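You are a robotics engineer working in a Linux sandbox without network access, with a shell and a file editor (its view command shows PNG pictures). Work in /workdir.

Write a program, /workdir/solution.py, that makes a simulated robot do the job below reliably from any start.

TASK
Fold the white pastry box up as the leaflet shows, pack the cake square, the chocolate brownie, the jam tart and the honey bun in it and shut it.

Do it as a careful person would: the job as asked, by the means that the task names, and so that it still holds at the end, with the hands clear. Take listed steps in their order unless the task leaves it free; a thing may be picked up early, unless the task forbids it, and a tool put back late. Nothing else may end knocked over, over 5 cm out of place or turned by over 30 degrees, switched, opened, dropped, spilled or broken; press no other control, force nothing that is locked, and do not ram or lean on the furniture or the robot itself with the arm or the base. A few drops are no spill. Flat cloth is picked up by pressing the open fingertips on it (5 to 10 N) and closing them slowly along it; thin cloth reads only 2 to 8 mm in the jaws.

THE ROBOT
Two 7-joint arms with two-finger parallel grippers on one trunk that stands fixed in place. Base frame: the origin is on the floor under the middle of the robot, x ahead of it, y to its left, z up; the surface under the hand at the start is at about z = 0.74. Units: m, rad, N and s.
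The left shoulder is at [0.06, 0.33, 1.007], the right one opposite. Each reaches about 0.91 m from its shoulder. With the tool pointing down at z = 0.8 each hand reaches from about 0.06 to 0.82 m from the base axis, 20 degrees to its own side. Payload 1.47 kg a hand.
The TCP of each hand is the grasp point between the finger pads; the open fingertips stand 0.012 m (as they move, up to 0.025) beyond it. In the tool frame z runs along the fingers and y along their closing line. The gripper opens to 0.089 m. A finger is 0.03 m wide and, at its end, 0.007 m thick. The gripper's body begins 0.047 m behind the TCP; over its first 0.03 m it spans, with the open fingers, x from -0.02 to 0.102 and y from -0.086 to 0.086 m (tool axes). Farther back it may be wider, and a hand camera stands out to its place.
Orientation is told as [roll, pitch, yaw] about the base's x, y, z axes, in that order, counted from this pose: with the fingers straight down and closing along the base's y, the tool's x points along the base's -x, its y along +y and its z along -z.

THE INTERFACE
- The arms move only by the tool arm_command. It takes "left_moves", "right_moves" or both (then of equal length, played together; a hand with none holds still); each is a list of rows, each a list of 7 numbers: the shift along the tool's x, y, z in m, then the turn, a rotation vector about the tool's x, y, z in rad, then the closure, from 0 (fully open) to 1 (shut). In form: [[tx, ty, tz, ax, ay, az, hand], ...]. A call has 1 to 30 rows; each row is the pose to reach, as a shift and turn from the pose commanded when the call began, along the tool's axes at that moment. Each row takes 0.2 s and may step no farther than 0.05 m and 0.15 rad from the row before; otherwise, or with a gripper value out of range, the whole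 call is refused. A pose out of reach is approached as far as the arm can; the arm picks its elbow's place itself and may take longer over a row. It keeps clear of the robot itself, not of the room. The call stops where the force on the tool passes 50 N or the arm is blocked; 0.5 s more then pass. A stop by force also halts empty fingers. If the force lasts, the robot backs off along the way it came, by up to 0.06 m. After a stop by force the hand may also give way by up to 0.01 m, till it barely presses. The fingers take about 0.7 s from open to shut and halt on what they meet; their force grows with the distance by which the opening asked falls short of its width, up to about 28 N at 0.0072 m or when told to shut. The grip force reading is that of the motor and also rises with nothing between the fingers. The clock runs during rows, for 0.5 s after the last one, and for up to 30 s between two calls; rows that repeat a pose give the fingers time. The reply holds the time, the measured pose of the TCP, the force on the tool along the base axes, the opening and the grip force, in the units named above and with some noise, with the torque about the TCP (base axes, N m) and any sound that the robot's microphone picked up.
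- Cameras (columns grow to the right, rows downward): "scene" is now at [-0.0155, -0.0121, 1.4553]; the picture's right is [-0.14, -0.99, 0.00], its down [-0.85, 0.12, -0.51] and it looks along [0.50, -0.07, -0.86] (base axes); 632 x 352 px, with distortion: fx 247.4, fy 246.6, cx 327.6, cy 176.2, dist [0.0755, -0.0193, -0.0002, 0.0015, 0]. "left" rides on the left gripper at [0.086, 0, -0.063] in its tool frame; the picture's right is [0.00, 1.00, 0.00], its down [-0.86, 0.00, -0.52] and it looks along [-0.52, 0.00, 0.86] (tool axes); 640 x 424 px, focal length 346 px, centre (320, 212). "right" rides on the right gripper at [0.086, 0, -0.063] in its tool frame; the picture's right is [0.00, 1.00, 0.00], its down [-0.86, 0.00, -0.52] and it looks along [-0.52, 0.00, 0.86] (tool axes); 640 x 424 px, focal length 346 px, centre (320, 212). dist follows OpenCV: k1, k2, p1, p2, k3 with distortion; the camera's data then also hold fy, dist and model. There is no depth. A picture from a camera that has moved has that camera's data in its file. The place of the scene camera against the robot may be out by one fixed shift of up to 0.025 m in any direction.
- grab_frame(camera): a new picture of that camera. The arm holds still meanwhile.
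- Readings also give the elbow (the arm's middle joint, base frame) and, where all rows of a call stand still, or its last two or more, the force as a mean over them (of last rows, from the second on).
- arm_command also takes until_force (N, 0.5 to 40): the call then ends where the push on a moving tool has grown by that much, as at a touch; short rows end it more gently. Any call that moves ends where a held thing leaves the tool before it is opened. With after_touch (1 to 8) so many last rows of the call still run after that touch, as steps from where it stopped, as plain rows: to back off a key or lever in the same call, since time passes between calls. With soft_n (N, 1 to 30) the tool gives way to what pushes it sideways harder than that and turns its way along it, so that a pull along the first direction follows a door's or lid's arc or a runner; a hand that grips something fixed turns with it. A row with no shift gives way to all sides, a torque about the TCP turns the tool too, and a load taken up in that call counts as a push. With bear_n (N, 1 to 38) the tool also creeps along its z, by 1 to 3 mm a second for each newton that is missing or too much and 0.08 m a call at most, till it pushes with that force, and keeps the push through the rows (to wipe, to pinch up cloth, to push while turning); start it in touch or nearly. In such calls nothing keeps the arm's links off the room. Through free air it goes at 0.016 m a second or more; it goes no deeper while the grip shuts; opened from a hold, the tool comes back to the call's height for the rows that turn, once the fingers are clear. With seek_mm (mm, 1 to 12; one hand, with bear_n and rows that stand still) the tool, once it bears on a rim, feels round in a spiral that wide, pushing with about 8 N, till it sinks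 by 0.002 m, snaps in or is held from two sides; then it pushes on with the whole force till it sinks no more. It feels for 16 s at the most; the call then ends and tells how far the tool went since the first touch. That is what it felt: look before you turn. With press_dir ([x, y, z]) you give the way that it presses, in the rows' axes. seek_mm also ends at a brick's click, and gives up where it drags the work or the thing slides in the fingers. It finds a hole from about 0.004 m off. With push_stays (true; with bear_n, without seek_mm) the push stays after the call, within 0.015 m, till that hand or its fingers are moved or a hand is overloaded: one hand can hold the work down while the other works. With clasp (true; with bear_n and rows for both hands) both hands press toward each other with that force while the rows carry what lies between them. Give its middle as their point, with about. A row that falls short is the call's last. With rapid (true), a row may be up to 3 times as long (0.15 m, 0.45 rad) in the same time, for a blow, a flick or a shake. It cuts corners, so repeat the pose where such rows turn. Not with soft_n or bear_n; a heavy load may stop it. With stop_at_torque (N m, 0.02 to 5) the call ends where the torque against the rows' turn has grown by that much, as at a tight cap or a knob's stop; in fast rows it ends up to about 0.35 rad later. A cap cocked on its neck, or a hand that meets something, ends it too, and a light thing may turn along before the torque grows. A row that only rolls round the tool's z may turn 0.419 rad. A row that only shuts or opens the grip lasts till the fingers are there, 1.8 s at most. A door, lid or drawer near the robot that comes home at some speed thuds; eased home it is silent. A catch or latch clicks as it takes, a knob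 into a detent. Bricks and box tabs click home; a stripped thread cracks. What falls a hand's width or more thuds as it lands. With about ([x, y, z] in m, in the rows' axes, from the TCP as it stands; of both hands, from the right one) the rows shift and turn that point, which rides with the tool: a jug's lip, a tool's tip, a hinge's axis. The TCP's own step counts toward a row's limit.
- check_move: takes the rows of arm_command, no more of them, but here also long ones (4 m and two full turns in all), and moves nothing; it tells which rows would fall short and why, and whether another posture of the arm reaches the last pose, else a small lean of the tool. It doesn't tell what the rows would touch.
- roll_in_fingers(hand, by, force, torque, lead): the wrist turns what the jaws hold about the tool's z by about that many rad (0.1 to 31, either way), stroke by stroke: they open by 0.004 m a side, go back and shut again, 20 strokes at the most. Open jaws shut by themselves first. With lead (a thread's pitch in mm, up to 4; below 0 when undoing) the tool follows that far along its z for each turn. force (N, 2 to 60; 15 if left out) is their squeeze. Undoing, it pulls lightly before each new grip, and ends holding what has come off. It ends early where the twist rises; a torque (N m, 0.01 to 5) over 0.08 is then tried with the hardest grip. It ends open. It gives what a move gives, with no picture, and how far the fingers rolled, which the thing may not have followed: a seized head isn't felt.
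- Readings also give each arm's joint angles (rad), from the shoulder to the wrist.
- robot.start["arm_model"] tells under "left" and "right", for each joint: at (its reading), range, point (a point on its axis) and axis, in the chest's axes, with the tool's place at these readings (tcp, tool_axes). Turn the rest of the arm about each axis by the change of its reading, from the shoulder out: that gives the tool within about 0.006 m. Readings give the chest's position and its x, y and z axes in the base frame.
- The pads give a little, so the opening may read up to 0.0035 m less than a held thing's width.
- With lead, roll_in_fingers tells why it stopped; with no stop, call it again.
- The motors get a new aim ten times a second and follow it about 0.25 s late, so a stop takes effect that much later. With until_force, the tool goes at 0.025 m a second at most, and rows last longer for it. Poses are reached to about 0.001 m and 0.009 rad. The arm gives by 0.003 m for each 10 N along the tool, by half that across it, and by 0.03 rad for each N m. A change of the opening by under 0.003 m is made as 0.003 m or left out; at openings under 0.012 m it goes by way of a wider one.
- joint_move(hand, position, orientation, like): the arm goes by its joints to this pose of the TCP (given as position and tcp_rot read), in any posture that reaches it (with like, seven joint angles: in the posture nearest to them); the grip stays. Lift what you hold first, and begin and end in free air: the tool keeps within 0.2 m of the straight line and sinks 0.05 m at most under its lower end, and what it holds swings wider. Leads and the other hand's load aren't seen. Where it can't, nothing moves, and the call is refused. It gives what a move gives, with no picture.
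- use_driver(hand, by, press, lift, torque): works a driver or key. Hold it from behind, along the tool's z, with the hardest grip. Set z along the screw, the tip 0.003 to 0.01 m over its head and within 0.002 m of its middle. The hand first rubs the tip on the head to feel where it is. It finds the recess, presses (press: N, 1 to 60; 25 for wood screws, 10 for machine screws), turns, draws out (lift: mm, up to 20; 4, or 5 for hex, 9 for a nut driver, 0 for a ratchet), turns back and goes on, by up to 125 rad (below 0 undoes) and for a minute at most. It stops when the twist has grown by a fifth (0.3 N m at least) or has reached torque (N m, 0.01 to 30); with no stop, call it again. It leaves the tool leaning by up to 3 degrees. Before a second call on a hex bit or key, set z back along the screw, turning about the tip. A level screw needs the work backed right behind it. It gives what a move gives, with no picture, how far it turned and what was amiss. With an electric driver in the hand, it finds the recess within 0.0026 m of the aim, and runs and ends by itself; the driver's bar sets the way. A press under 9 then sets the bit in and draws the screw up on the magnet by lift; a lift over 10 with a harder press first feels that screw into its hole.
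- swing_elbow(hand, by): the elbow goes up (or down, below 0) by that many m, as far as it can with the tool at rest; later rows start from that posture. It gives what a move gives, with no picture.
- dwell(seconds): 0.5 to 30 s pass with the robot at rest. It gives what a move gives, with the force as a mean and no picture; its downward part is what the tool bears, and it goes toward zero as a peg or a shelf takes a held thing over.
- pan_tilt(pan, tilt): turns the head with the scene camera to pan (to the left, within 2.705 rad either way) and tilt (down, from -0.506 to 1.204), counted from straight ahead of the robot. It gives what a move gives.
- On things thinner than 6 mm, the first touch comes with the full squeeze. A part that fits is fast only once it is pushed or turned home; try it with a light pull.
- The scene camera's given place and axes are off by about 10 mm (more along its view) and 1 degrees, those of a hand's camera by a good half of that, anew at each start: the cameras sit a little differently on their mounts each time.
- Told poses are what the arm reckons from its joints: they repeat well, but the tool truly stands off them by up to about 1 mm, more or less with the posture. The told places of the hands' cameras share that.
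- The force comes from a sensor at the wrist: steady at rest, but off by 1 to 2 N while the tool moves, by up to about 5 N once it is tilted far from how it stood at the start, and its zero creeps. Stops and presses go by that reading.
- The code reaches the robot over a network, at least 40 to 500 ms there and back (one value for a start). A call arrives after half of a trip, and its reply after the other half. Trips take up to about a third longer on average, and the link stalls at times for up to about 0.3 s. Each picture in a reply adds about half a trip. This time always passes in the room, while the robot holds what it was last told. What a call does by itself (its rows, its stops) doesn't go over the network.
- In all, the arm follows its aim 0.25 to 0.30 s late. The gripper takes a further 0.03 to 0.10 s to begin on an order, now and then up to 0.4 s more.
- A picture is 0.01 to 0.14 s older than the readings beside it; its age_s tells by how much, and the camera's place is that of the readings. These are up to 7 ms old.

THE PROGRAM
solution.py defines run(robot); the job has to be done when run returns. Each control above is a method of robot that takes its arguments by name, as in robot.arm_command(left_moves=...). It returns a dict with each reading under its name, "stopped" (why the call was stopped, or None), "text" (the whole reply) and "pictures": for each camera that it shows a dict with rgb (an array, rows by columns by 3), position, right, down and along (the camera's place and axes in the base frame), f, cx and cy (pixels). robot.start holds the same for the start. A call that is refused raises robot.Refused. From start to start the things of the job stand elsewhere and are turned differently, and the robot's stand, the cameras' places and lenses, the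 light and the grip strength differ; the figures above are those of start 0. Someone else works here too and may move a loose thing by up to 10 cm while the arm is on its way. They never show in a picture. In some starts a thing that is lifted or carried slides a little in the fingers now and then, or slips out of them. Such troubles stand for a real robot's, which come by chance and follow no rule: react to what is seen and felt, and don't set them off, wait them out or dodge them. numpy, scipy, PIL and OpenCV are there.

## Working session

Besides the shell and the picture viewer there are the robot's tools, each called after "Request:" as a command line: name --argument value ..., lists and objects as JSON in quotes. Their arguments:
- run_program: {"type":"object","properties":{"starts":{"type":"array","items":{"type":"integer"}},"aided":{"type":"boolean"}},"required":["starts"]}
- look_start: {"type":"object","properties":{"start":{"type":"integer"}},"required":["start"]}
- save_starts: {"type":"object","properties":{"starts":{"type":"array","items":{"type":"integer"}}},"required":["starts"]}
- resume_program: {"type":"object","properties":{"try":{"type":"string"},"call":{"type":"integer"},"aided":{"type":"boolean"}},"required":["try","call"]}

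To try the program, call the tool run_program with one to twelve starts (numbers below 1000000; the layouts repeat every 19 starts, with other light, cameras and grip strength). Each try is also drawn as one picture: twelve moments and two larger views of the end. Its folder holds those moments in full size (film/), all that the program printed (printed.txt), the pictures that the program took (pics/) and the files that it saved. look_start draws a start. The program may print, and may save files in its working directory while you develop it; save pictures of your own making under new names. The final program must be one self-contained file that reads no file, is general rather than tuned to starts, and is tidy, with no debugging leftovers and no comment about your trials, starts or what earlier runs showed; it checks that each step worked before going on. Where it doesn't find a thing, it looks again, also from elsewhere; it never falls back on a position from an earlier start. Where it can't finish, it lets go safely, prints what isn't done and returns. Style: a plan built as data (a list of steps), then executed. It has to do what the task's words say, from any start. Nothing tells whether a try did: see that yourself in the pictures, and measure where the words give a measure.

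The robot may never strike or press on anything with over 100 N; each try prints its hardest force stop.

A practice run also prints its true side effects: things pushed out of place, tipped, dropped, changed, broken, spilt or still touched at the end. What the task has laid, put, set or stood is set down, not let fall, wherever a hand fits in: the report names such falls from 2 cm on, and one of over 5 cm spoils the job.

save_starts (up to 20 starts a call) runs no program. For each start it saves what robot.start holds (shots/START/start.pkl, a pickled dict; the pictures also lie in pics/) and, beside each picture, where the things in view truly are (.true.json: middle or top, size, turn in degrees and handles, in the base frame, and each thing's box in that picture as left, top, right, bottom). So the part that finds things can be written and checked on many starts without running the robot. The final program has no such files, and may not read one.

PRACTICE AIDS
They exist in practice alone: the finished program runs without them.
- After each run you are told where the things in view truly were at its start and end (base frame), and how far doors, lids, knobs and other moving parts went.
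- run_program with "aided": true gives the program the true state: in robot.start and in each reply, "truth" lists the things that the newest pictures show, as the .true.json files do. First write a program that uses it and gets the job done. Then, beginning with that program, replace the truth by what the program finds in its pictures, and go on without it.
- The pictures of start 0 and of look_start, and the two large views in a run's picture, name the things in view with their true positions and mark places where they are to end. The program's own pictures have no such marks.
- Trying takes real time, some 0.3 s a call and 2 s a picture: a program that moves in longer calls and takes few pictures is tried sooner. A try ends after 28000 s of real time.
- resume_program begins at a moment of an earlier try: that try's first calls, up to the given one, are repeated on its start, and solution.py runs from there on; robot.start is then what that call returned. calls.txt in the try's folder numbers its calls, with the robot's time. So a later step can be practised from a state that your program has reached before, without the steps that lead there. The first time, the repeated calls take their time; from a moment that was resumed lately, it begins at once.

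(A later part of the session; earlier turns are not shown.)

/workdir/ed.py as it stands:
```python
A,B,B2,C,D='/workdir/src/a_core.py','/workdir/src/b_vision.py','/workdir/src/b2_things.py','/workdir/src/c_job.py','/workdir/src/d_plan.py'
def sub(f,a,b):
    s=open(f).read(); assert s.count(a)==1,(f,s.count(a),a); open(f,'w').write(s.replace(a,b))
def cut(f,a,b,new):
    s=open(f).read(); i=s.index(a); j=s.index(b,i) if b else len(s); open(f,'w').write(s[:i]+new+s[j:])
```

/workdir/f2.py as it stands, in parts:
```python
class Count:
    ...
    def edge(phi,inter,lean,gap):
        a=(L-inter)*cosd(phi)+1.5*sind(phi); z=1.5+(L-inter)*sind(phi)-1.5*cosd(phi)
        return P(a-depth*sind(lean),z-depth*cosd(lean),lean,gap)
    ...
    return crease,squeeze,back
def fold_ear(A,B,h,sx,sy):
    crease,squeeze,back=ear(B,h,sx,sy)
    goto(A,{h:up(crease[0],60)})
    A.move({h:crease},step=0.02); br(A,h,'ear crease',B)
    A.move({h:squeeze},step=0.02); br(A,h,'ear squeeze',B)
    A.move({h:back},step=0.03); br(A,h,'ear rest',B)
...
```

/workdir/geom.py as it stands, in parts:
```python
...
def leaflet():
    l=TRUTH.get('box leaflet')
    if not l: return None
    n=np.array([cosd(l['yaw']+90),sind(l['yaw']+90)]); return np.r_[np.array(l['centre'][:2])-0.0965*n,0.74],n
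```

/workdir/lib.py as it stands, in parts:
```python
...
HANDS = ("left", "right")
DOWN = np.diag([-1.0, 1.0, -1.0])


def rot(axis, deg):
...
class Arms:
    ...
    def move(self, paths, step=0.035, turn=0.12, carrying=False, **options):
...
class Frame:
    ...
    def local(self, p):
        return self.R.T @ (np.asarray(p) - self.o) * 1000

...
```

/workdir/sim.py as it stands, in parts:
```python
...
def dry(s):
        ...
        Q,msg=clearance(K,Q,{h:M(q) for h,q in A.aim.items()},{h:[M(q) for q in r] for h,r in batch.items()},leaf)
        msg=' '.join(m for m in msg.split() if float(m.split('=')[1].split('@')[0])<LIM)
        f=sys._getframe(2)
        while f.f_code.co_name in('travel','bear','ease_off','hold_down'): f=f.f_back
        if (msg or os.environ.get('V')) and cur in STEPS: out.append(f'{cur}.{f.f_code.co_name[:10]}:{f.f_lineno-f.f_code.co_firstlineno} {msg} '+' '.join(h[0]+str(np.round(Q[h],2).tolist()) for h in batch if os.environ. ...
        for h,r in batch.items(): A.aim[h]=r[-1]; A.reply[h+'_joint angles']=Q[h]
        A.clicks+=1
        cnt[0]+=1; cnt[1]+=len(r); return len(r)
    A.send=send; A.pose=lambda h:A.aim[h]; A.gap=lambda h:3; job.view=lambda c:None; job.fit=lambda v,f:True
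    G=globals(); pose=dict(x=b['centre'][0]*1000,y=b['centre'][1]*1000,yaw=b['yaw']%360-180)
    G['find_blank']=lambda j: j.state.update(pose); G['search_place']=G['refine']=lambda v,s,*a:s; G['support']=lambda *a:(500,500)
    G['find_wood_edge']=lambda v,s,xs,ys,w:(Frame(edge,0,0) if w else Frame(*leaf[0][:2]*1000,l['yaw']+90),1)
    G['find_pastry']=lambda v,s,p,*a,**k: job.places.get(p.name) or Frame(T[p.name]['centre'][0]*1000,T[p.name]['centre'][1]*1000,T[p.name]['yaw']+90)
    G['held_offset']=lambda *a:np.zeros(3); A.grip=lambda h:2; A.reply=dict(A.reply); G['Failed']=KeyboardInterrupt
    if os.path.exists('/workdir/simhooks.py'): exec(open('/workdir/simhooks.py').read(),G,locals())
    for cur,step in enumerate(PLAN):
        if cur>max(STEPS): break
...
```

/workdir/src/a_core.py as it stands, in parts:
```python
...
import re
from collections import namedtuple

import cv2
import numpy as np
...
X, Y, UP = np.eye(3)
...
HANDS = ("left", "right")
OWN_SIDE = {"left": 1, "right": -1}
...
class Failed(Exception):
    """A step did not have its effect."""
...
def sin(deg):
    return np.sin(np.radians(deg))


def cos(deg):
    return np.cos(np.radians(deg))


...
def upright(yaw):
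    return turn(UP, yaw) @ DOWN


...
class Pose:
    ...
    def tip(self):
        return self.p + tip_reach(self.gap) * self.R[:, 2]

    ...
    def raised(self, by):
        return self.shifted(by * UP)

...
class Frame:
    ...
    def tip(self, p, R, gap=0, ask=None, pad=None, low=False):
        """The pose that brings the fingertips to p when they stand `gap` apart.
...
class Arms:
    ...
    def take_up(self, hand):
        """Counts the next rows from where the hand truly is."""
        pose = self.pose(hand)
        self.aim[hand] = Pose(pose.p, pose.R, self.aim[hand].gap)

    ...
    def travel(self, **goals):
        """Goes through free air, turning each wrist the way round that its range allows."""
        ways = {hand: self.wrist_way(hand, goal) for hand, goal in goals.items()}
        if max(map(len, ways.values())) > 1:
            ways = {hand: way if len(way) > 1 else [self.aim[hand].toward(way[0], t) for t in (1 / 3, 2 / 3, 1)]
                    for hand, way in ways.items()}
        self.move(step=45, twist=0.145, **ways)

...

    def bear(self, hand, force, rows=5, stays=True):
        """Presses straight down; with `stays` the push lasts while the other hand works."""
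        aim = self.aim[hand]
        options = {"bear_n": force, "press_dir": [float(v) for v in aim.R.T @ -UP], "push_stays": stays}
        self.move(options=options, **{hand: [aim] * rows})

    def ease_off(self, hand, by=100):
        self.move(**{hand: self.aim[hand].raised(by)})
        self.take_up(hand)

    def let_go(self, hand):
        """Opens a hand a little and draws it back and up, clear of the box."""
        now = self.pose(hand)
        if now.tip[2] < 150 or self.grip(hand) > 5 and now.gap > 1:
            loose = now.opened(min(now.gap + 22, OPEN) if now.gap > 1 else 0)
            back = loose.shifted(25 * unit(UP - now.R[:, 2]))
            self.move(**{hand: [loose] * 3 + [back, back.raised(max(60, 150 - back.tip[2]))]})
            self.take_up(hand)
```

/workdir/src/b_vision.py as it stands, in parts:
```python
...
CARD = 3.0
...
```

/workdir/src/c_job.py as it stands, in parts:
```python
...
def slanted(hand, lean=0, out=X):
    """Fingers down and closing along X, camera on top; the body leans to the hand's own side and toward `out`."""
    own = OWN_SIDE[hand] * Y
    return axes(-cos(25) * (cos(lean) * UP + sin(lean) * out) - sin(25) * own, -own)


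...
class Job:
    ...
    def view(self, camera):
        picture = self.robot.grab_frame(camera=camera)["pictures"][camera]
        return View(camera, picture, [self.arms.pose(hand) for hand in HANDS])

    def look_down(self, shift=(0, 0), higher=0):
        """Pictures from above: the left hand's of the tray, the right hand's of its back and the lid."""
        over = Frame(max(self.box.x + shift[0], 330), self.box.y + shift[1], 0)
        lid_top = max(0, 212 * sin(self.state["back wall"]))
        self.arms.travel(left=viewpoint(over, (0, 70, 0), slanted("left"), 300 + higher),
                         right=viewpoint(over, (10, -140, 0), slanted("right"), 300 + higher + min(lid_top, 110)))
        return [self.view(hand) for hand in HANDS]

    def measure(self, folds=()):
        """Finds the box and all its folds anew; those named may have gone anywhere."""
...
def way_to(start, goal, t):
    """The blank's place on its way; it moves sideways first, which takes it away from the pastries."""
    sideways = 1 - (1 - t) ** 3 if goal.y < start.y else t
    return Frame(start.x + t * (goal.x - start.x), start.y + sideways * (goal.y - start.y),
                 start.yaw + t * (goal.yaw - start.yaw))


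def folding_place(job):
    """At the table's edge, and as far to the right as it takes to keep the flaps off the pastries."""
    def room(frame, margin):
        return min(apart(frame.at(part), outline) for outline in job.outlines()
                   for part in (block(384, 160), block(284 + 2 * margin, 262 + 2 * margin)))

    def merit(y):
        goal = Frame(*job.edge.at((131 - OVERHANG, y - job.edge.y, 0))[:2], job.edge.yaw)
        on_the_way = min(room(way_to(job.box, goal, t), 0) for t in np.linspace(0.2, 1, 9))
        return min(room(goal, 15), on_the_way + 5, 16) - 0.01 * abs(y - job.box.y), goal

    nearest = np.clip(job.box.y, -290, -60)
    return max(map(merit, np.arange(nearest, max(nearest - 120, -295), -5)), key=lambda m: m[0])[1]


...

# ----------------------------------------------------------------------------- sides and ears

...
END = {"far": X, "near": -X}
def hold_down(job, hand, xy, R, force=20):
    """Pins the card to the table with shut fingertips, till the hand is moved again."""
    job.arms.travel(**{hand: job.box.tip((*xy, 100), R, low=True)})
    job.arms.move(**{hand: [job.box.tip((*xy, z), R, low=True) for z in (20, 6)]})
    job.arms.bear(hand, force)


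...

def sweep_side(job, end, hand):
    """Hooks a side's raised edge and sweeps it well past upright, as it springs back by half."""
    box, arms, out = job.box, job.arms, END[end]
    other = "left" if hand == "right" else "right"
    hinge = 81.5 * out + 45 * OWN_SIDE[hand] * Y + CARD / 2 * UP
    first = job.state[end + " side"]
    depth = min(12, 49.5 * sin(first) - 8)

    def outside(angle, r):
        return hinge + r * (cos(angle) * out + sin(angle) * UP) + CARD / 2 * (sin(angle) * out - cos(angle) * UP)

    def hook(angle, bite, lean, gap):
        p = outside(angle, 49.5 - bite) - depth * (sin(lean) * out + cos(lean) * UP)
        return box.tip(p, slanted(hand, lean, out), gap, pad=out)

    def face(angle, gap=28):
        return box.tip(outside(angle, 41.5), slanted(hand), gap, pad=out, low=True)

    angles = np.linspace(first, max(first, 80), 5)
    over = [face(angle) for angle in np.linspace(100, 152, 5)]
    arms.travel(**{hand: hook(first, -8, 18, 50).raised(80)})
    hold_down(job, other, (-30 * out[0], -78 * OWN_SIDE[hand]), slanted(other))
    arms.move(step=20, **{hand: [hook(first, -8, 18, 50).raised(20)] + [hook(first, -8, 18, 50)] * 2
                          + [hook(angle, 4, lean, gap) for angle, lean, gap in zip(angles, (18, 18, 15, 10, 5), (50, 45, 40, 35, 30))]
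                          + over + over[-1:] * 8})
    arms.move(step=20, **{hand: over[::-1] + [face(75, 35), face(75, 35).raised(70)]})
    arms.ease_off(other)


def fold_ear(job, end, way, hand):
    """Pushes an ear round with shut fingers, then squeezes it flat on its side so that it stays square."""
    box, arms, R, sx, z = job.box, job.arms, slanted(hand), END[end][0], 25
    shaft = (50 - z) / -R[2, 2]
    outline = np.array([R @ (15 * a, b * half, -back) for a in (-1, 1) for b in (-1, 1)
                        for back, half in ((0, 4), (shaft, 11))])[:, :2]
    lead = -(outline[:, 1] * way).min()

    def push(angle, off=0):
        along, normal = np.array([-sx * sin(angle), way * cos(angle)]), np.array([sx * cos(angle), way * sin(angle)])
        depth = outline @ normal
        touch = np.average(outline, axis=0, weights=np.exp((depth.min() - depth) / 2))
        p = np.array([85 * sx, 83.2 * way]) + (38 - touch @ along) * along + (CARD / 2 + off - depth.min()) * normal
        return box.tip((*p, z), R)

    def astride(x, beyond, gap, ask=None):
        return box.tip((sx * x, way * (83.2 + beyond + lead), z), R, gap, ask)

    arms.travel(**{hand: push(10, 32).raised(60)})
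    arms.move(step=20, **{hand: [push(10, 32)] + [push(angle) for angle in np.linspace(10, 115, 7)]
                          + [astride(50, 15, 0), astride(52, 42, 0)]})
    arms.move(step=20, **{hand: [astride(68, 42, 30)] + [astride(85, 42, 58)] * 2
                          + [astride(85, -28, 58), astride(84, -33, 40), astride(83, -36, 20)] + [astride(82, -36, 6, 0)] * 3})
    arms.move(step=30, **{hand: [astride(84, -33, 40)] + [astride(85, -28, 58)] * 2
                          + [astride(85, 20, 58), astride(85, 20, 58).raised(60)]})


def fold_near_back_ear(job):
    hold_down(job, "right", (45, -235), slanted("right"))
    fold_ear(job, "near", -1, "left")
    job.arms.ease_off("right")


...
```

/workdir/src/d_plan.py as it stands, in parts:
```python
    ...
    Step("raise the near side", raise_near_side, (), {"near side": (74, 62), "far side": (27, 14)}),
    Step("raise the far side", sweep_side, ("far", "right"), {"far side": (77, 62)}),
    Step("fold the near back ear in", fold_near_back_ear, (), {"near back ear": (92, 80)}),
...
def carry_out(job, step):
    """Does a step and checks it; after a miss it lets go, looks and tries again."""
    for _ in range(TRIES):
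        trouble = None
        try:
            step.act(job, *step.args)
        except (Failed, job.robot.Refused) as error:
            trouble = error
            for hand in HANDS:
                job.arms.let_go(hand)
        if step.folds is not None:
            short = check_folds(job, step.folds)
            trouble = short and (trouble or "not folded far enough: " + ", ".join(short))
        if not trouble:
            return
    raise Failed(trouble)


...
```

```bash
cd /workdir; ./lg 055_start16 3 4 5 | head -50; ./lg 055_start7 4; ./lg 055_start6 4; cat src/x_drag.py; cat runs/057_start7/log.txt | cut -c1-200
```

```text
== 3 raise the near side after call 58 t=102.1
   59 raise_near_s:13 L[-96,30,99]F[1,1,-1]g79/0  d[0,-1]-0 
   60 raise_near_s:14 R[108,-11,106]F[0,0,0]g0/20  d[0,-1]-0 
   61 raise_near_s:14 R[107,-11,11]F[0,0,0]g0/21  d[0,-1]-0 
   62 raise_near_s:14 R[107,-11,9]F[-7,1,21]g0/22  d[0,-1]-0 
   63 raise_near_s:15 L[3,30,171]F[-3,0,-1]g24/1.6 fs=54 ns=8 bw=25 tilt=59 d[44,-2]-0 
   64 raise_near_s:18 L[-3,30,168]F[-3,1,-1]g3/25 ns=6 d[46,-2]-0 
   65 raise_near_s:21 L[-75,30,25]F[1,0,0]g3/25 R[90,-176,139]F[0,0,0]g0/20 ns=99 nbe=-5 bw=6 tilt=1 d[3,-1]-0 
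   66 raise_near_s:24 L[-62,30,18]F[1,0,1]g3/25 fs=27 ns=137 nfe=-3 bw=3 d[3,-1]-0 
   67 raise_near_s:25 L[-97,31,100]F[1,0,-1]g40/0 ns=74 nfe=-1 nbe=-2 d[1,0]+1 
   68 look_down:4 L[4,83,193]F[0,0,0]g89/0 R[15,-154,193]F[0,0,0]g89/0  d[1,0]+1 
  true ns=74 bw=4 x=325 y=-291 yaw=1 | err 
== 4 raise the far side after call 70 t=130.0
   71 sweep_side:20 R[105,-45,105]F[0,0,0]g50/0  d[-1,-1]+0 
   72 sweep_side:21 L[-30,64,106]F[0,0,0]g0/23  d[-1,-1]+0 
   73 sweep_side:21 L[-31,64,12]F[0,0,0]g0/23  d[-1,-1]+0 
   74 sweep_side:21 L[-30,62,8]F[-3,7,21]g0/22  d[1,-3]-1 
   75 sweep_side:22 R[31,-32,29]F[0,0,0]g28/0  d[-7,-6]-5 
   76 sweep_side:25 R[76,-32,118]F[0,0,0]g35/0  d[-7,-6]-5 
   77 sweep_side:26 L[-29,64,95]F[1,0,-1]g0/23  d[-7,-5]-6 
   78 look_down:4 L[5,84,194]F[0,0,-1]g89/0 R[13,-153,199]F[0,0,0]g89/0  d[-7,-5]-6 
  true ns=74 bw=5 x=319 y=-295 yaw=-5 | err lid=3.5 y=2.0
   81 sweep_side:20 R[105,-45,104]F[0,0,0]g50/0  d[0,-2]-1 
   82 sweep_side:21 L[-30,65,106]F[1,0,0]g0/22  d[0,-2]-1 
   83 sweep_side:21 L[-30,65,13]F[1,0,0]g0/22  d[0,-2]-1 
   84 sweep_side:21 L[-30,63,7]F[-4,8,22]g0/22  d[2,-4]-1 
   85 sweep_side:22 R[36,-32,32]F[4,1,7]g28/1.7 fs=138 ffe=-8 fbe=-8 bw=3 d[-3,-7]-4 
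   86 sweep_side:25 R[76,-32,118]F[0,0,0]g34/0 fs=75 ffe=-1 fbe=-2 d[-3,-8]-4 
   87 sweep_side:26 L[-30,64,94]F[0,1,-1]g0/23  d[-3,-5]-4 
   88 look_down:4 L[4,84,194]F[1,0,-1]g88/0 R[32,-151,202]F[0,0,0]g88/0  d[-3,-5]-4 
  true fs=75 ns=74 bw=4 x=316 y=-298 yaw=-8 | err lid=3.4 y=2.0
== 5 fold the near back ear in after call 90 t=168.8
   91 fold_near_ba:1 R[45,-222,106]F[0,0,0]g0/22  d[0,-2]+0 
   92 fold_near_ba:1 R[46,-221,12]F[0,0,0]g0/23  d[0,-2]+0 
   93 fold_near_ba:1 R[46,-221,9]F[-4,2,18]g0/22 lid=0 tilt=4 d[0,-2]+0 
   94 fold_ear:18 L[-119,-144,88]F[0,0,-1]g0/19  d[0,-2]+0 left hand out of reach, approached as far as the arm can: row 7 (row 7: the arm would meet the other arm; short by 0.006 m and 0.0 rad)
  !! a pose was out of reach
   95 let_go:6 L[-120,-138,172]F[0,0,-1]g0/20  d[0,-2]+0 
   96 let_go:6 R[44,-227,144]F[0,0,0]g0/23 tilt=0 d[0,-1]+0 
   97 look_down:4 L[2,83,194]F[0,0,-1]g89/0 R[46,-148,200]F[0,0,0]g89/0  d[0,-1]+0 
  true fs=75 bw=5 x=316 y=-297 yaw=-8 | err lid=3.1
   100 fold_near_ba:1 R[45,-221,107]F[1,0,0]g0/22  d[0,-1]+0 
   101 fold_near_ba:1 R[46,-221,12]F[0,0,0]g0/23 tilt=2 d[0,-2]+0 
   102 fold_near_ba:1 R[45,-221,9]F[-5,2,18]g0/22 lid=0 tilt=4 d[0,-2]+0 
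   103 fold_ear:18 L[-119,-144,87]F[0,0,0]g0/23  d[0,-2]+0 left hand out of reach, approached as far as the arm can: row 7 (row 7: the arm would meet the other arm; short by 0.006 m and 0.0 rad)
  !! a pose was out of reach
   104 let_go:6 L[-120,-140,171]F[0,0,0]g0/22  d[0,-2]+0 
   105 let_go:6 R[45,-226,144]F[0,0,0]g0/23 tilt=0 d[0,-1]+0 
   106 look_down:4 L[1,83,196]F[0,0,-1]g89/0 R[45,-149,205]F[0,0,0]g89/0  d[0,-1]+0 
  true fs=75 bw=5 x=316 y=-297 yaw=-8 | err 
== 4 raise the far side after call 75 t=134.3
   76 sweep_side:20 R[107,-45,102]F[-1,0,0]g50/0  d[0,-2]-1 
   77 sweep_side:21 L[-30,64,106]F[-1,0,0]g0/23  d[0,-2]-1 
   78 sweep_side:21 L[-30,64,12]F[-1,0,0]g0/22  d[0,-2]-1 
   79 sweep_side:21 L[-29,62,8]F[-5,7,20]g0/22  d[1,-4]-1 
   80 sweep_side:22 R[35,-31,33]F[2,0,8]g28/1.7 fs=138 ffe=-7 fbe=-7 d[-2,-6]-3 
   81 sweep_side:25 R[77,-31,119]F[0,0,0]g35/0 fs=75 ffe=-1 fbe=-1 d[-2,-7]-3 
   82 sweep_side:26 L[-30,64,95]F[-1,0,0]g0/23  d[-2,-6]-3 
   83 look_down:4 L[0,83,193]F[-1,0,0]g89/0 R[12,-152,200]F[0,0,0]g89/0  d[-2,-6]-3 
  true ns=74 bw=3 x=425 y=-289 yaw=-3 | err y=1.7
== 4 raise the far side after call 39 t=74.3
   40 sweep_side:20 R[105,-44,103]F[0,0,0]g50/0  d[1,-1]-0 stops so far: 1, the hardest at 50 N
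   41 sweep_side:21 L[-31,65,106]F[0,0,0]g0/22  d[1,-1]-0 stops so far: 1, the hardest at 50 N
   42 sweep_side:21 L[-30,65,12]F[0,0,0]g0/22  d[1,-1]-0 stops so far: 1, the hardest at 50 N
   43 sweep_side:21 L[-30,64,8]F[-1,6,20]g0/22  d[1,-2]-0 stops so far: 1, the hardest at 50 N
   44 sweep_side:22 R[35,-32,33]F[3,1,7]g29/2.1 fs=138 ffe=-8 fbe=-8 d[-2,-4]-2 stops so far: 1, the hardest at 50 N
   45 sweep_side:25 R[75,-31,118]F[0,0,0]g35/0 fs=75 ffe=-1 fbe=-2 d[-2,-4]-2 stops so far: 1, the hardest at 50 N
   46 sweep_side:26 L[-31,65,100]F[0,0,0]g0/22  d[-2,-4]-2 stops so far: 1, the hardest at 50 N
   47 look_down:4 L[6,83,194]F[0,0,0]g89/0 R[1,-153,201]F[0,0,0]g89/0  d[-2,-4]-2 stops so far: 1, the hardest at 50 N
  true fs=75 x=332 y=-54 yaw=1 | err 

def run(robot):
    job = Job(robot); arms = job.arms; job.view('left')
    def now():
        t = true_state(); return Frame(t['x'], t['y'], t['yaw'])
    for mode, d in (('bear6', -12), ('bear6', 12), ('bear4', -12), ('bear4', 12), ('bear10', -12), ('bear10', 12), ('z1', -12), ('z1', 12), ('z-2', -12), ('z-2', 12), ('bear6', -60), ('bear6', 60), ('bear4', -60), ('bear4', 60)):
        start = now(); goal = Frame(start.x + d, start.y, start.yaw); job.state.update(x=start.x, y=start.y, yaw=start.yaw)
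        def tips(*stops):
            return {hand: [frame.tip((10, y, z), upright(90 * OWN_SIDE[hand])) for frame, z in stops] for hand, y in (("left", 65), ("right", -220))}
        arms.move(**tips((start, 30), (start, 12), (start, 6)))
        frames = [way_to(start, goal, t) for t in np.linspace(0, 1, 6)]
        if mode[0] == 'b':
            o = dict(bear_n=float(mode[4:]))
            arms.move(options=o, **tips(*[(start, 6)] * 5, *((f, 6) for f in frames), (goal, 6), (goal, 6)))
        else:
            z = float(mode[1:])
            arms.move(**tips((start, 3), (start, z), (start, z)))
            arms.move(**tips(*((f, z) for f in frames), (goal, z), (goal, z)))
        arms.move(**tips((goal, 30)))
        e = now(); log('RES', mode, d, (e.origin - start.origin)[:2], round(e.yaw - start.yaw, 1))
   65 run:8 L[10,64,6]F[0,0,0]g0/23 R[10,-221,6]F[0,0,0]g0/22  d[0,0]+0 
   66 run:12 L[1,64,3]F[2,0,6]g0/22 R[1,-222,3]F[2,2,7]g0/22  d[-8,0]+0 
   67 run:17 L[-5,66,24]F[-1,0,0]g0/23 R[-4,-219,26]F[0,0,0]g0/23  d[-8,0]+0 
RES bear6 -12 [-8.  0.] 0.0
   68 run:8 L[7,66,3]F[-1,1,4]g0/21 R[8,-219,3]F[0,0,1]g0/22  d[0,0]+0 
   69 run:12 L[17,64,3]F[-3,0,6]g0/21 R[18,-220,3]F[-2,0,6]g0/22  d[9,-2]+0 
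   70 run:17 L[24,67,27]F[-1,0,1]g0/23 R[23,-218,27]F[0,0,0]g0/23  d[9,-2]+0 
RES bear6 12 [ 9. -2.] 0.0
   71 run:8 L[11,67,3]F[-1,0,2]g0/21 R[11,-219,4]F[0,0,0]g0/23  d[0,0]+0 
   72 run:12 L[0,67,3]F[1,0,4]g0/22 R[0,-219,3]F[1,0,4]g0/22  d[-8,0]+0 
   73 run:17 L[-3,64,29]F[-1,0,0]g0/23 R[-3,-220,28]F[0,0,0]g0/22  d[-9,0]+0 
RES bear4 -12 [-9.  0.] 0.0
   74 run:8 L[9,64,6]F[-1,0,0]g0/23 R[9,-220,4]F[0,0,0]g0/23  d[0,0]+0 
   75 run:12 L[21,63,3]F[-2,0,4]g0/22 R[20,-220,3]F[-1,0,3]g0/22  d[9,-1]+1 
   76 run:17 L[23,66,28]F[-1,0,0]g0/23 R[23,-219,29]F[0,0,0]g0/22  d[9,-1]+1 
RES bear4 12 [ 9. -1.] 1.0
   77 run:8 L[11,66,4]F[-1,0,0]g0/22 R[11,-219,5]F[0,0,0]g0/23  d[0,0]+0 
   78 run:12 L[4,65,3]F[3,0,10]g0/22 R[5,-220,3]F[4,1,10]g0/22  d[-6,-1]+0 
   79 run:17 L[-8,66,22]F[-1,0,0]g0/23 R[-7,-219,24]F[0,0,0]g0/22  d[-8,0]+0 
RES bear10 -12 [-8.  0.] 0.0
   80 run:8 L[5,65,3]F[-2,2,9]g0/22 R[4,-219,3]F[-1,2,6]g0/22  d[0,-1]+0 
   81 run:12 L[14,63,3]F[-5,2,10]g0/22 R[16,-220,3]F[-4,-1,10]g0/22  d[9,-3]+0 
   82 run:17 L[23,68,22]F[-1,0,0]g0/23 R[22,-218,26]F[0,0,0]g0/23  d[10,-2]+0 
RES bear10 12 [10. -2.] 0.0
   83 run:8 L[12,67,3]F[-2,2,7]g0/22 R[11,-219,3]F[0,0,1]g0/23  d[0,0]+0 
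   84 run:15 L[12,67,3]F[-4,6,15]g0/22 R[11,-218,3]F[-4,2,12]g0/22  d[0,0]+0 
   85 run:16 L[6,67,3]F[3,1,12]g0/23 R[3,-219,3]F[3,1,8]g0/22  d[-6,-1]+0 
   86 run:17 L[-1,68,23]F[-1,0,0]g0/23 R[-1,-218,26]F[0,0,0]g0/23  d[-9,0]+0 
RES z1 -12 [-9.  0.] 0.0
   87 run:8 L[12,68,3]F[-1,2,6]g0/22 R[10,-219,3]F[0,1,2]g0/22  d[0,0]+0 
   88 run:15 L[13,68,3]F[-3,4,11]g0/22 R[10,-219,3]F[-4,2,12]g0/22  d[0,0]+0 
   89 run:16 L[22,65,3]F[-5,2,11]g0/22 R[21,-221,3]F[-5,-1,12]g0/22  d[9,-2]+0 
   90 run:17 L[24,68,23]F[0,0,0]g0/23 R[22,-219,27]F[0,0,0]g0/23  d[9,-2]+0 
RES z1 12 [ 9. -2.] 0.0
   91 run:8 L[12,67,3]F[-1,1,5]g0/22 R[10,-219,3]F[0,0,1]g0/22  d[0,0]+0 
   92 run:15 L[12,67,3]F[-4,6,15]g0/21 R[10,-219,2]F[-8,3,22]g0/22  d[0,0]+0 
   93 run:16 L[7,67,3]F[4,1,12]g0/22 R[6,-219,3]F[6,2,15]g0/22  d[-4,-1]+0 
   94 run:17 L[0,69,23]F[-1,0,0]g0/23 R[-2,-218,26]F[0,0,0]g0/23  d[-6,-1]+0 
RES z-2 -12 [-6. -1.] 0.0
   95 run:8 L[12,68,3]F[-1,1,5]g0/22 R[10,-219,3]F[0,1,1]g0/22  d[0,0]+0 
   96 run:15 L[12,67,3]F[-5,6,16]g0/22 R[11,-219,2]F[-7,3,22]g0/22  d[0,0]+0 
   97 run:16 L[22,64,3]F[-7,3,16]g0/22 R[22,-221,2]F[-9,-1,21]g0/22  d[9,-3]+0 
   98 run:17 L[24,69,22]F[-1,0,0]g0/23 R[22,-218,26]F[0,0,0]g0/22  d[9,-2]+0 
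RES z-2 12 [ 9. -2.] 0.0
   99 run:8 L[12,68,3]F[-1,2,6]g0/22 R[10,-218,3]F[-1,0,2]g0/22  d[0,0]+0 
   100 run:12 L[-46,68,3]F[1,1,5]g0/22 R[-47,-220,3]F[3,0,6]g0/22  d[-40,-3]-1 
   101 run:17 L[-52,66,28]F[-1,0,0]g0/22 R[-53,-219,27]F[0,0,0]g0/23  d[-40,-3]-1 
RES bear6 -60 [-40.  -3.] -1.0
   102 run:8 L[8,66,3]F[-1,0,0]g0/23 R[8,-219,3]F[0,0,0]g0/23  d[0,0]+0 
   103 run:12 L[67,65,3]F[-4,1,7]g0/22 R[68,-218,3]F[-2,-1,5]g0/22  d[41,-1]+2 
   104 run:17 L[71,67,26]F[-1,0,0]g0/23 R[70,-218,28]F[0,0,0]g0/23  d[41,-1]+2 
RES bear6 60 [41. -2.] 2.0
   105 run:8 L[11,66,3]F[-1,0,2]g0/22 R[10,-219,4]F[0,0,0]g0/23  d[0,0]+0 
   106 run:12 L[-49,67,3]F[0,0,4]g0/22 R[-50,-219,3]F[2,0,3]g0/22  d[-44,-1]+1 
   107 run:17 L[-50,67,28]F[-1,0,0]g0/23 R[-50,-218,28]F[0,0,0]g0/23  d[-44,-1]+1 
RES bear4 -60 [-44.  -2.] 1.0
   108 run:8 L[10,65,4]F[-1,0,0]g0/22 R[10,-220,5]F[0,0,0]g0/23  d[0,0]+0 
   109 run:12 L[70,64,3]F[-2,0,3]g0/22 R[70,-221,3]F[-2,1,6]g0/21  d[31,-3]+0 
   110 run:17 L[71,62,29]F[-1,0,1]g0/22 R[70,-222,28]F[0,0,0]g0/22  d[31,-3]+0 
RES bear4 60 [31. -2.] 0.0
```

```bash
cd /workdir
cat > /tmp/e1.py <<'EOF'
import sys; sys.path.insert(0,'/workdir')
from ed import *
sub(A,"from collections import namedtuple\n","from collections import namedtuple\nfrom contextlib import suppress\n")
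sub(A,"DOWN = np.diag([-1.0, 1.0, -1.0])\n","""DOWN = np.diag([-1.0, 1.0, -1.0])
EASY_POSTURE = {"left": [0.4, 0.0, 0.4, 2.2, 0.4, 0.7, -1.1], "right": [0.5, -0.6, -0.6, 2.4, -0.1, 1.2, -1.5]}
""")
sub(A,"    def bear(self, hand, force, rows=5, stays=True):",'''    def unwind(self, hand):
        """Brings an arm whose shoulder has wound up back to its easy posture; the tool ends where it is."""
        if abs(self.reply[hand + "_joint angles"][0] - EASY_POSTURE[hand][0]) > 0.7:
            with suppress(self.robot.Refused):
                self.reply = self.robot.joint_move(hand=hand, position=list(self.reply[hand + "_position"]),
                                                   orientation=list(self.reply[hand + "_tcp_rot"]), like=EASY_POSTURE[hand])
                self.take_up(hand)

    def bear(self, hand, force, rows=5, stays=True):''')
sub(A,"""            self.move(**{hand: [loose] * 3 + [back, back.raised(max(60, 150 - back.tip[2]))]})
""","""            with suppress(Failed, self.robot.Refused):
                self.move(**{hand: [loose] * 3 + [back, back.raised(max(60, 150 - back.tip[2]))]})
""")
sub(C,"""        return [self.view(hand) for hand in HANDS]

    def measure""","""        for hand in HANDS:
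            self.arms.unwind(hand)
        return [self.view(hand) for hand in HANDS]

    def measure""")
cut(C,"    nearest = np.clip(job.box.y, -290, -60)","# ----------------------------------------------------------------------------- sides and ears",'''    liked = np.clip(job.box.y, -220, -60)
    return max(map(merit, np.arange(liked, max(liked - 150, -295), -5)), key=lambda m: m[0])[1]


def drag_to_edge(job):
    """Slides the blank under two fingertips till its near side stands out over the table's edge."""
    goal, arms = folding_place(job), job.arms
    for _ in range(5):
        start = job.box
        off = goal.local(start.origin)
        if abs(off[0]) < 3.2 and abs(off[1]) < 10 and abs(start.yaw - goal.yaw) < 1.8:
            return
        lead = 1.35
        beyond = Frame(*(start.origin + lead * (goal.origin - start.origin))[:2], start.yaw + lead * (goal.yaw - start.yaw))
        frames = [way_to(start, beyond, t) for t in np.linspace(0, 1, 6)]

        def tips(*stops):
            return {hand: [frame.tip((35, y, z), upright(90 * OWN_SIDE[hand])) for frame, z in stops]
                    for hand, y in (("left", 60), ("right", -220))}

        arms.travel(**{hand: path[0] for hand, path in tips((start, 100)).items()})
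        arms.move(**tips((start, 30), (start, 12), (start, 6)))
        arms.move(options={"bear_n": 6}, **tips(*((frame, 6) for frame in [start] * 5 + frames + [beyond] * 2)))
        arms.move(**tips((beyond, 20), (beyond, 100)))
        job.state.update(x=goal.x, y=goal.y, yaw=goal.yaw)
        job.measure()
    raise Failed("the blank does not come to the table's edge")


''')
sub(C,"- 0.01 * abs(y - job.box.y), goal","- 0.01 * abs(y - liked), goal")
cut(C,"def sweep_side(job, end, hand):","def fold_ear(",'''def raise_far_side(job):
    """Hooks the side's raised edge and sweeps it well past upright, as it springs back by half."""
    box, arms = job.box, job.arms
    first = np.clip(job.state["far side"], 16, 24)
    depth, slope = 49.5 * sin(first) - 8, np.interp(job.leaflet.local(box.origin)[0], (-215, -182), (30, 18))

    def outside(angle, r):
        return (81.5, -25, CARD / 2) + r * (cos(angle) * X + sin(angle) * UP) + CARD / 2 * (sin(angle) * X - cos(angle) * UP)

    def hook(angle, bite, lean=slope, gap=50):
        R = slanted("right", lean)
        return box.tip(outside(angle, 49.5 - bite) - depth * (sin(lean) * X + cos(lean) * UP), R, gap, pad=X)

    def face(angle, gap=28):
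        return box.tip(outside(angle, 41.5), slanted("right"), gap, pad=X, low=True)

    lift = [hook(first, 4), hook(38, 4, gap=45), hook(52, 4, slope - 4, 40), hook(66, 4, 11, 35), hook(80, 4, 5, 30)]
    over = [face(angle) for angle in np.linspace(100, 152, 5)]
    arms.travel(right=hook(first, -8).raised(80))
    hold_down(job, "left", (-52, 40), slanted("left"))
    arms.move(step=20, right=[hook(first, -8).raised(20)] + [hook(first, -8)] * 2 + lift + over + over[-1:] * 8)
    arms.move(step=20, right=over[::-1] + [face(75, 35), face(75, 35).raised(70)])
    arms.ease_off("left")


''')
cut(C,"def fold_ear(job, end, way, hand):","    def astride(",'''def fold_ear(job, end, way, hand, lean=0):
    """Pushes an ear round with shut fingers, then squeezes it flat on its side so that it stays square."""
    box, arms, R, sx, z = job.box, job.arms, slanted(hand), END[end][0], 25

    def outline(R):
        return np.array([R @ (15 * a, b * half, -back) for a in (-1, 1) for b in (-1, 1)
                         for back, half in ((0, 4), ((50 - z) / -R[2, 2], 11))])[:, :2]

    def push(angle, off=0):
        along, normal = np.array([-sx * sin(angle), way * cos(angle)]), np.array([sx * cos(angle), way * sin(angle)])
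        leant = slanted(hand, np.interp(angle, (45, 100), (lean, 0)))
        depth = outline(leant) @ normal
        touch = np.average(outline(leant), axis=0, weights=np.exp((depth.min() - depth) / 2))
        p = np.array([85 * sx, 83.2 * way]) + (38 - touch @ along) * along + (CARD / 2 + off - depth.min()) * normal
        return box.tip((*p, z), leant)

''')
sub(C,"way * (83.2 + beyond + lead), z)","way * (83.2 + beyond - (outline(R)[:, 1] * way).min()), z)")
sub(C,'fold_ear(job, "near", -1, "left")','fold_ear(job, "near", -1, "left", 12)')
sub(D,'sweep_side, ("far", "right"),','raise_far_side, (),')
EOF
python3 /tmp/e1.py; sed -i 's/A.send=send;/A.unwind=lambda h:0; A.send=send;/' sim.py; STEPS="range(9)" OMP_NUM_THREADS=1 python3 sim.py | cut -c1-300; nproc
```

```text
## 0 edge 226 box 388,-248 work y -235 pack 0,0 leaf 0.549 calls,rows [66, 551]
   
## 1 edge 255 box 439,-166 work y -201 pack 0,0 leaf 0.579 calls,rows [66, 552]
   
## 2 edge 255 box 454,-206 work y -206 pack 0,0 leaf 0.600 calls,rows [66, 553]
   
## 3 edge 255 box 426,-116 work y -116 pack 0,0 leaf 0.579 calls,rows [66, 552]
   
## 4 edge 205 box 393,-148 work y -153 pack 0,0 leaf 0.564 calls,rows [66, 552]
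   
## 5 edge 205 box 375,-214 work y -214 pack 0,0 leaf 0.560 calls,rows [66, 551]
   
## 6 edge 205 box 318,-4 work y -60 pack 0,0 leaf 0.503 calls,rows [66, 551]
   
## 7 edge 305 box 520,-183 work y -283 pack 0,0 leaf 0.653 calls,rows [66, 557]
   
## 8 edge 205 box 368,-248 work y -220 pack 0,0 leaf 0.528 calls,rows [66, 550]
   
## 9 edge 255 box 443,-153 work y -203 pack 0,0 leaf 0.604 calls,rows [66, 558]
   
## 10 edge 225 box 362,-235 work y -220 pack 0,0 leaf 0.560 calls,rows [66, 553]
   
## 11 edge 256 box 396,-165 work y -165 pack 0,0 leaf 0.595 calls,rows [66, 552]
   
## 12 edge 305 box 462,-34 work y -60 pack 0,0 leaf 0.622 calls,rows [66, 552]
   
## 13 edge 255 box 417,-251 work y -220 pack 0,0 leaf 0.573 calls,rows [66, 551]
   
## 14 edge 255 box 403,-147 work y -147 pack 0,0 leaf 0.579 calls,rows [66, 552]
   
## 15 edge 305 box 503,-200 work y -210 pack 0,0 leaf 0.665 calls,rows [66, 553]
   
## 16 edge 205 box 382,-308 work y -285 pack 0,0 leaf 0.540 calls,rows [66, 551]
   
## 17 edge 205 box 383,-165 work y -175 pack 0,0 leaf 0.551 calls,rows [66, 551]
   
## 18 edge 305 box 480,-140 work y -140 pack 0,0 leaf 0.628 calls,rows [66, 551]
   
2
```

```bash
cd /workdir; ./mk dev cheat=0
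```

```text
(no output)
```

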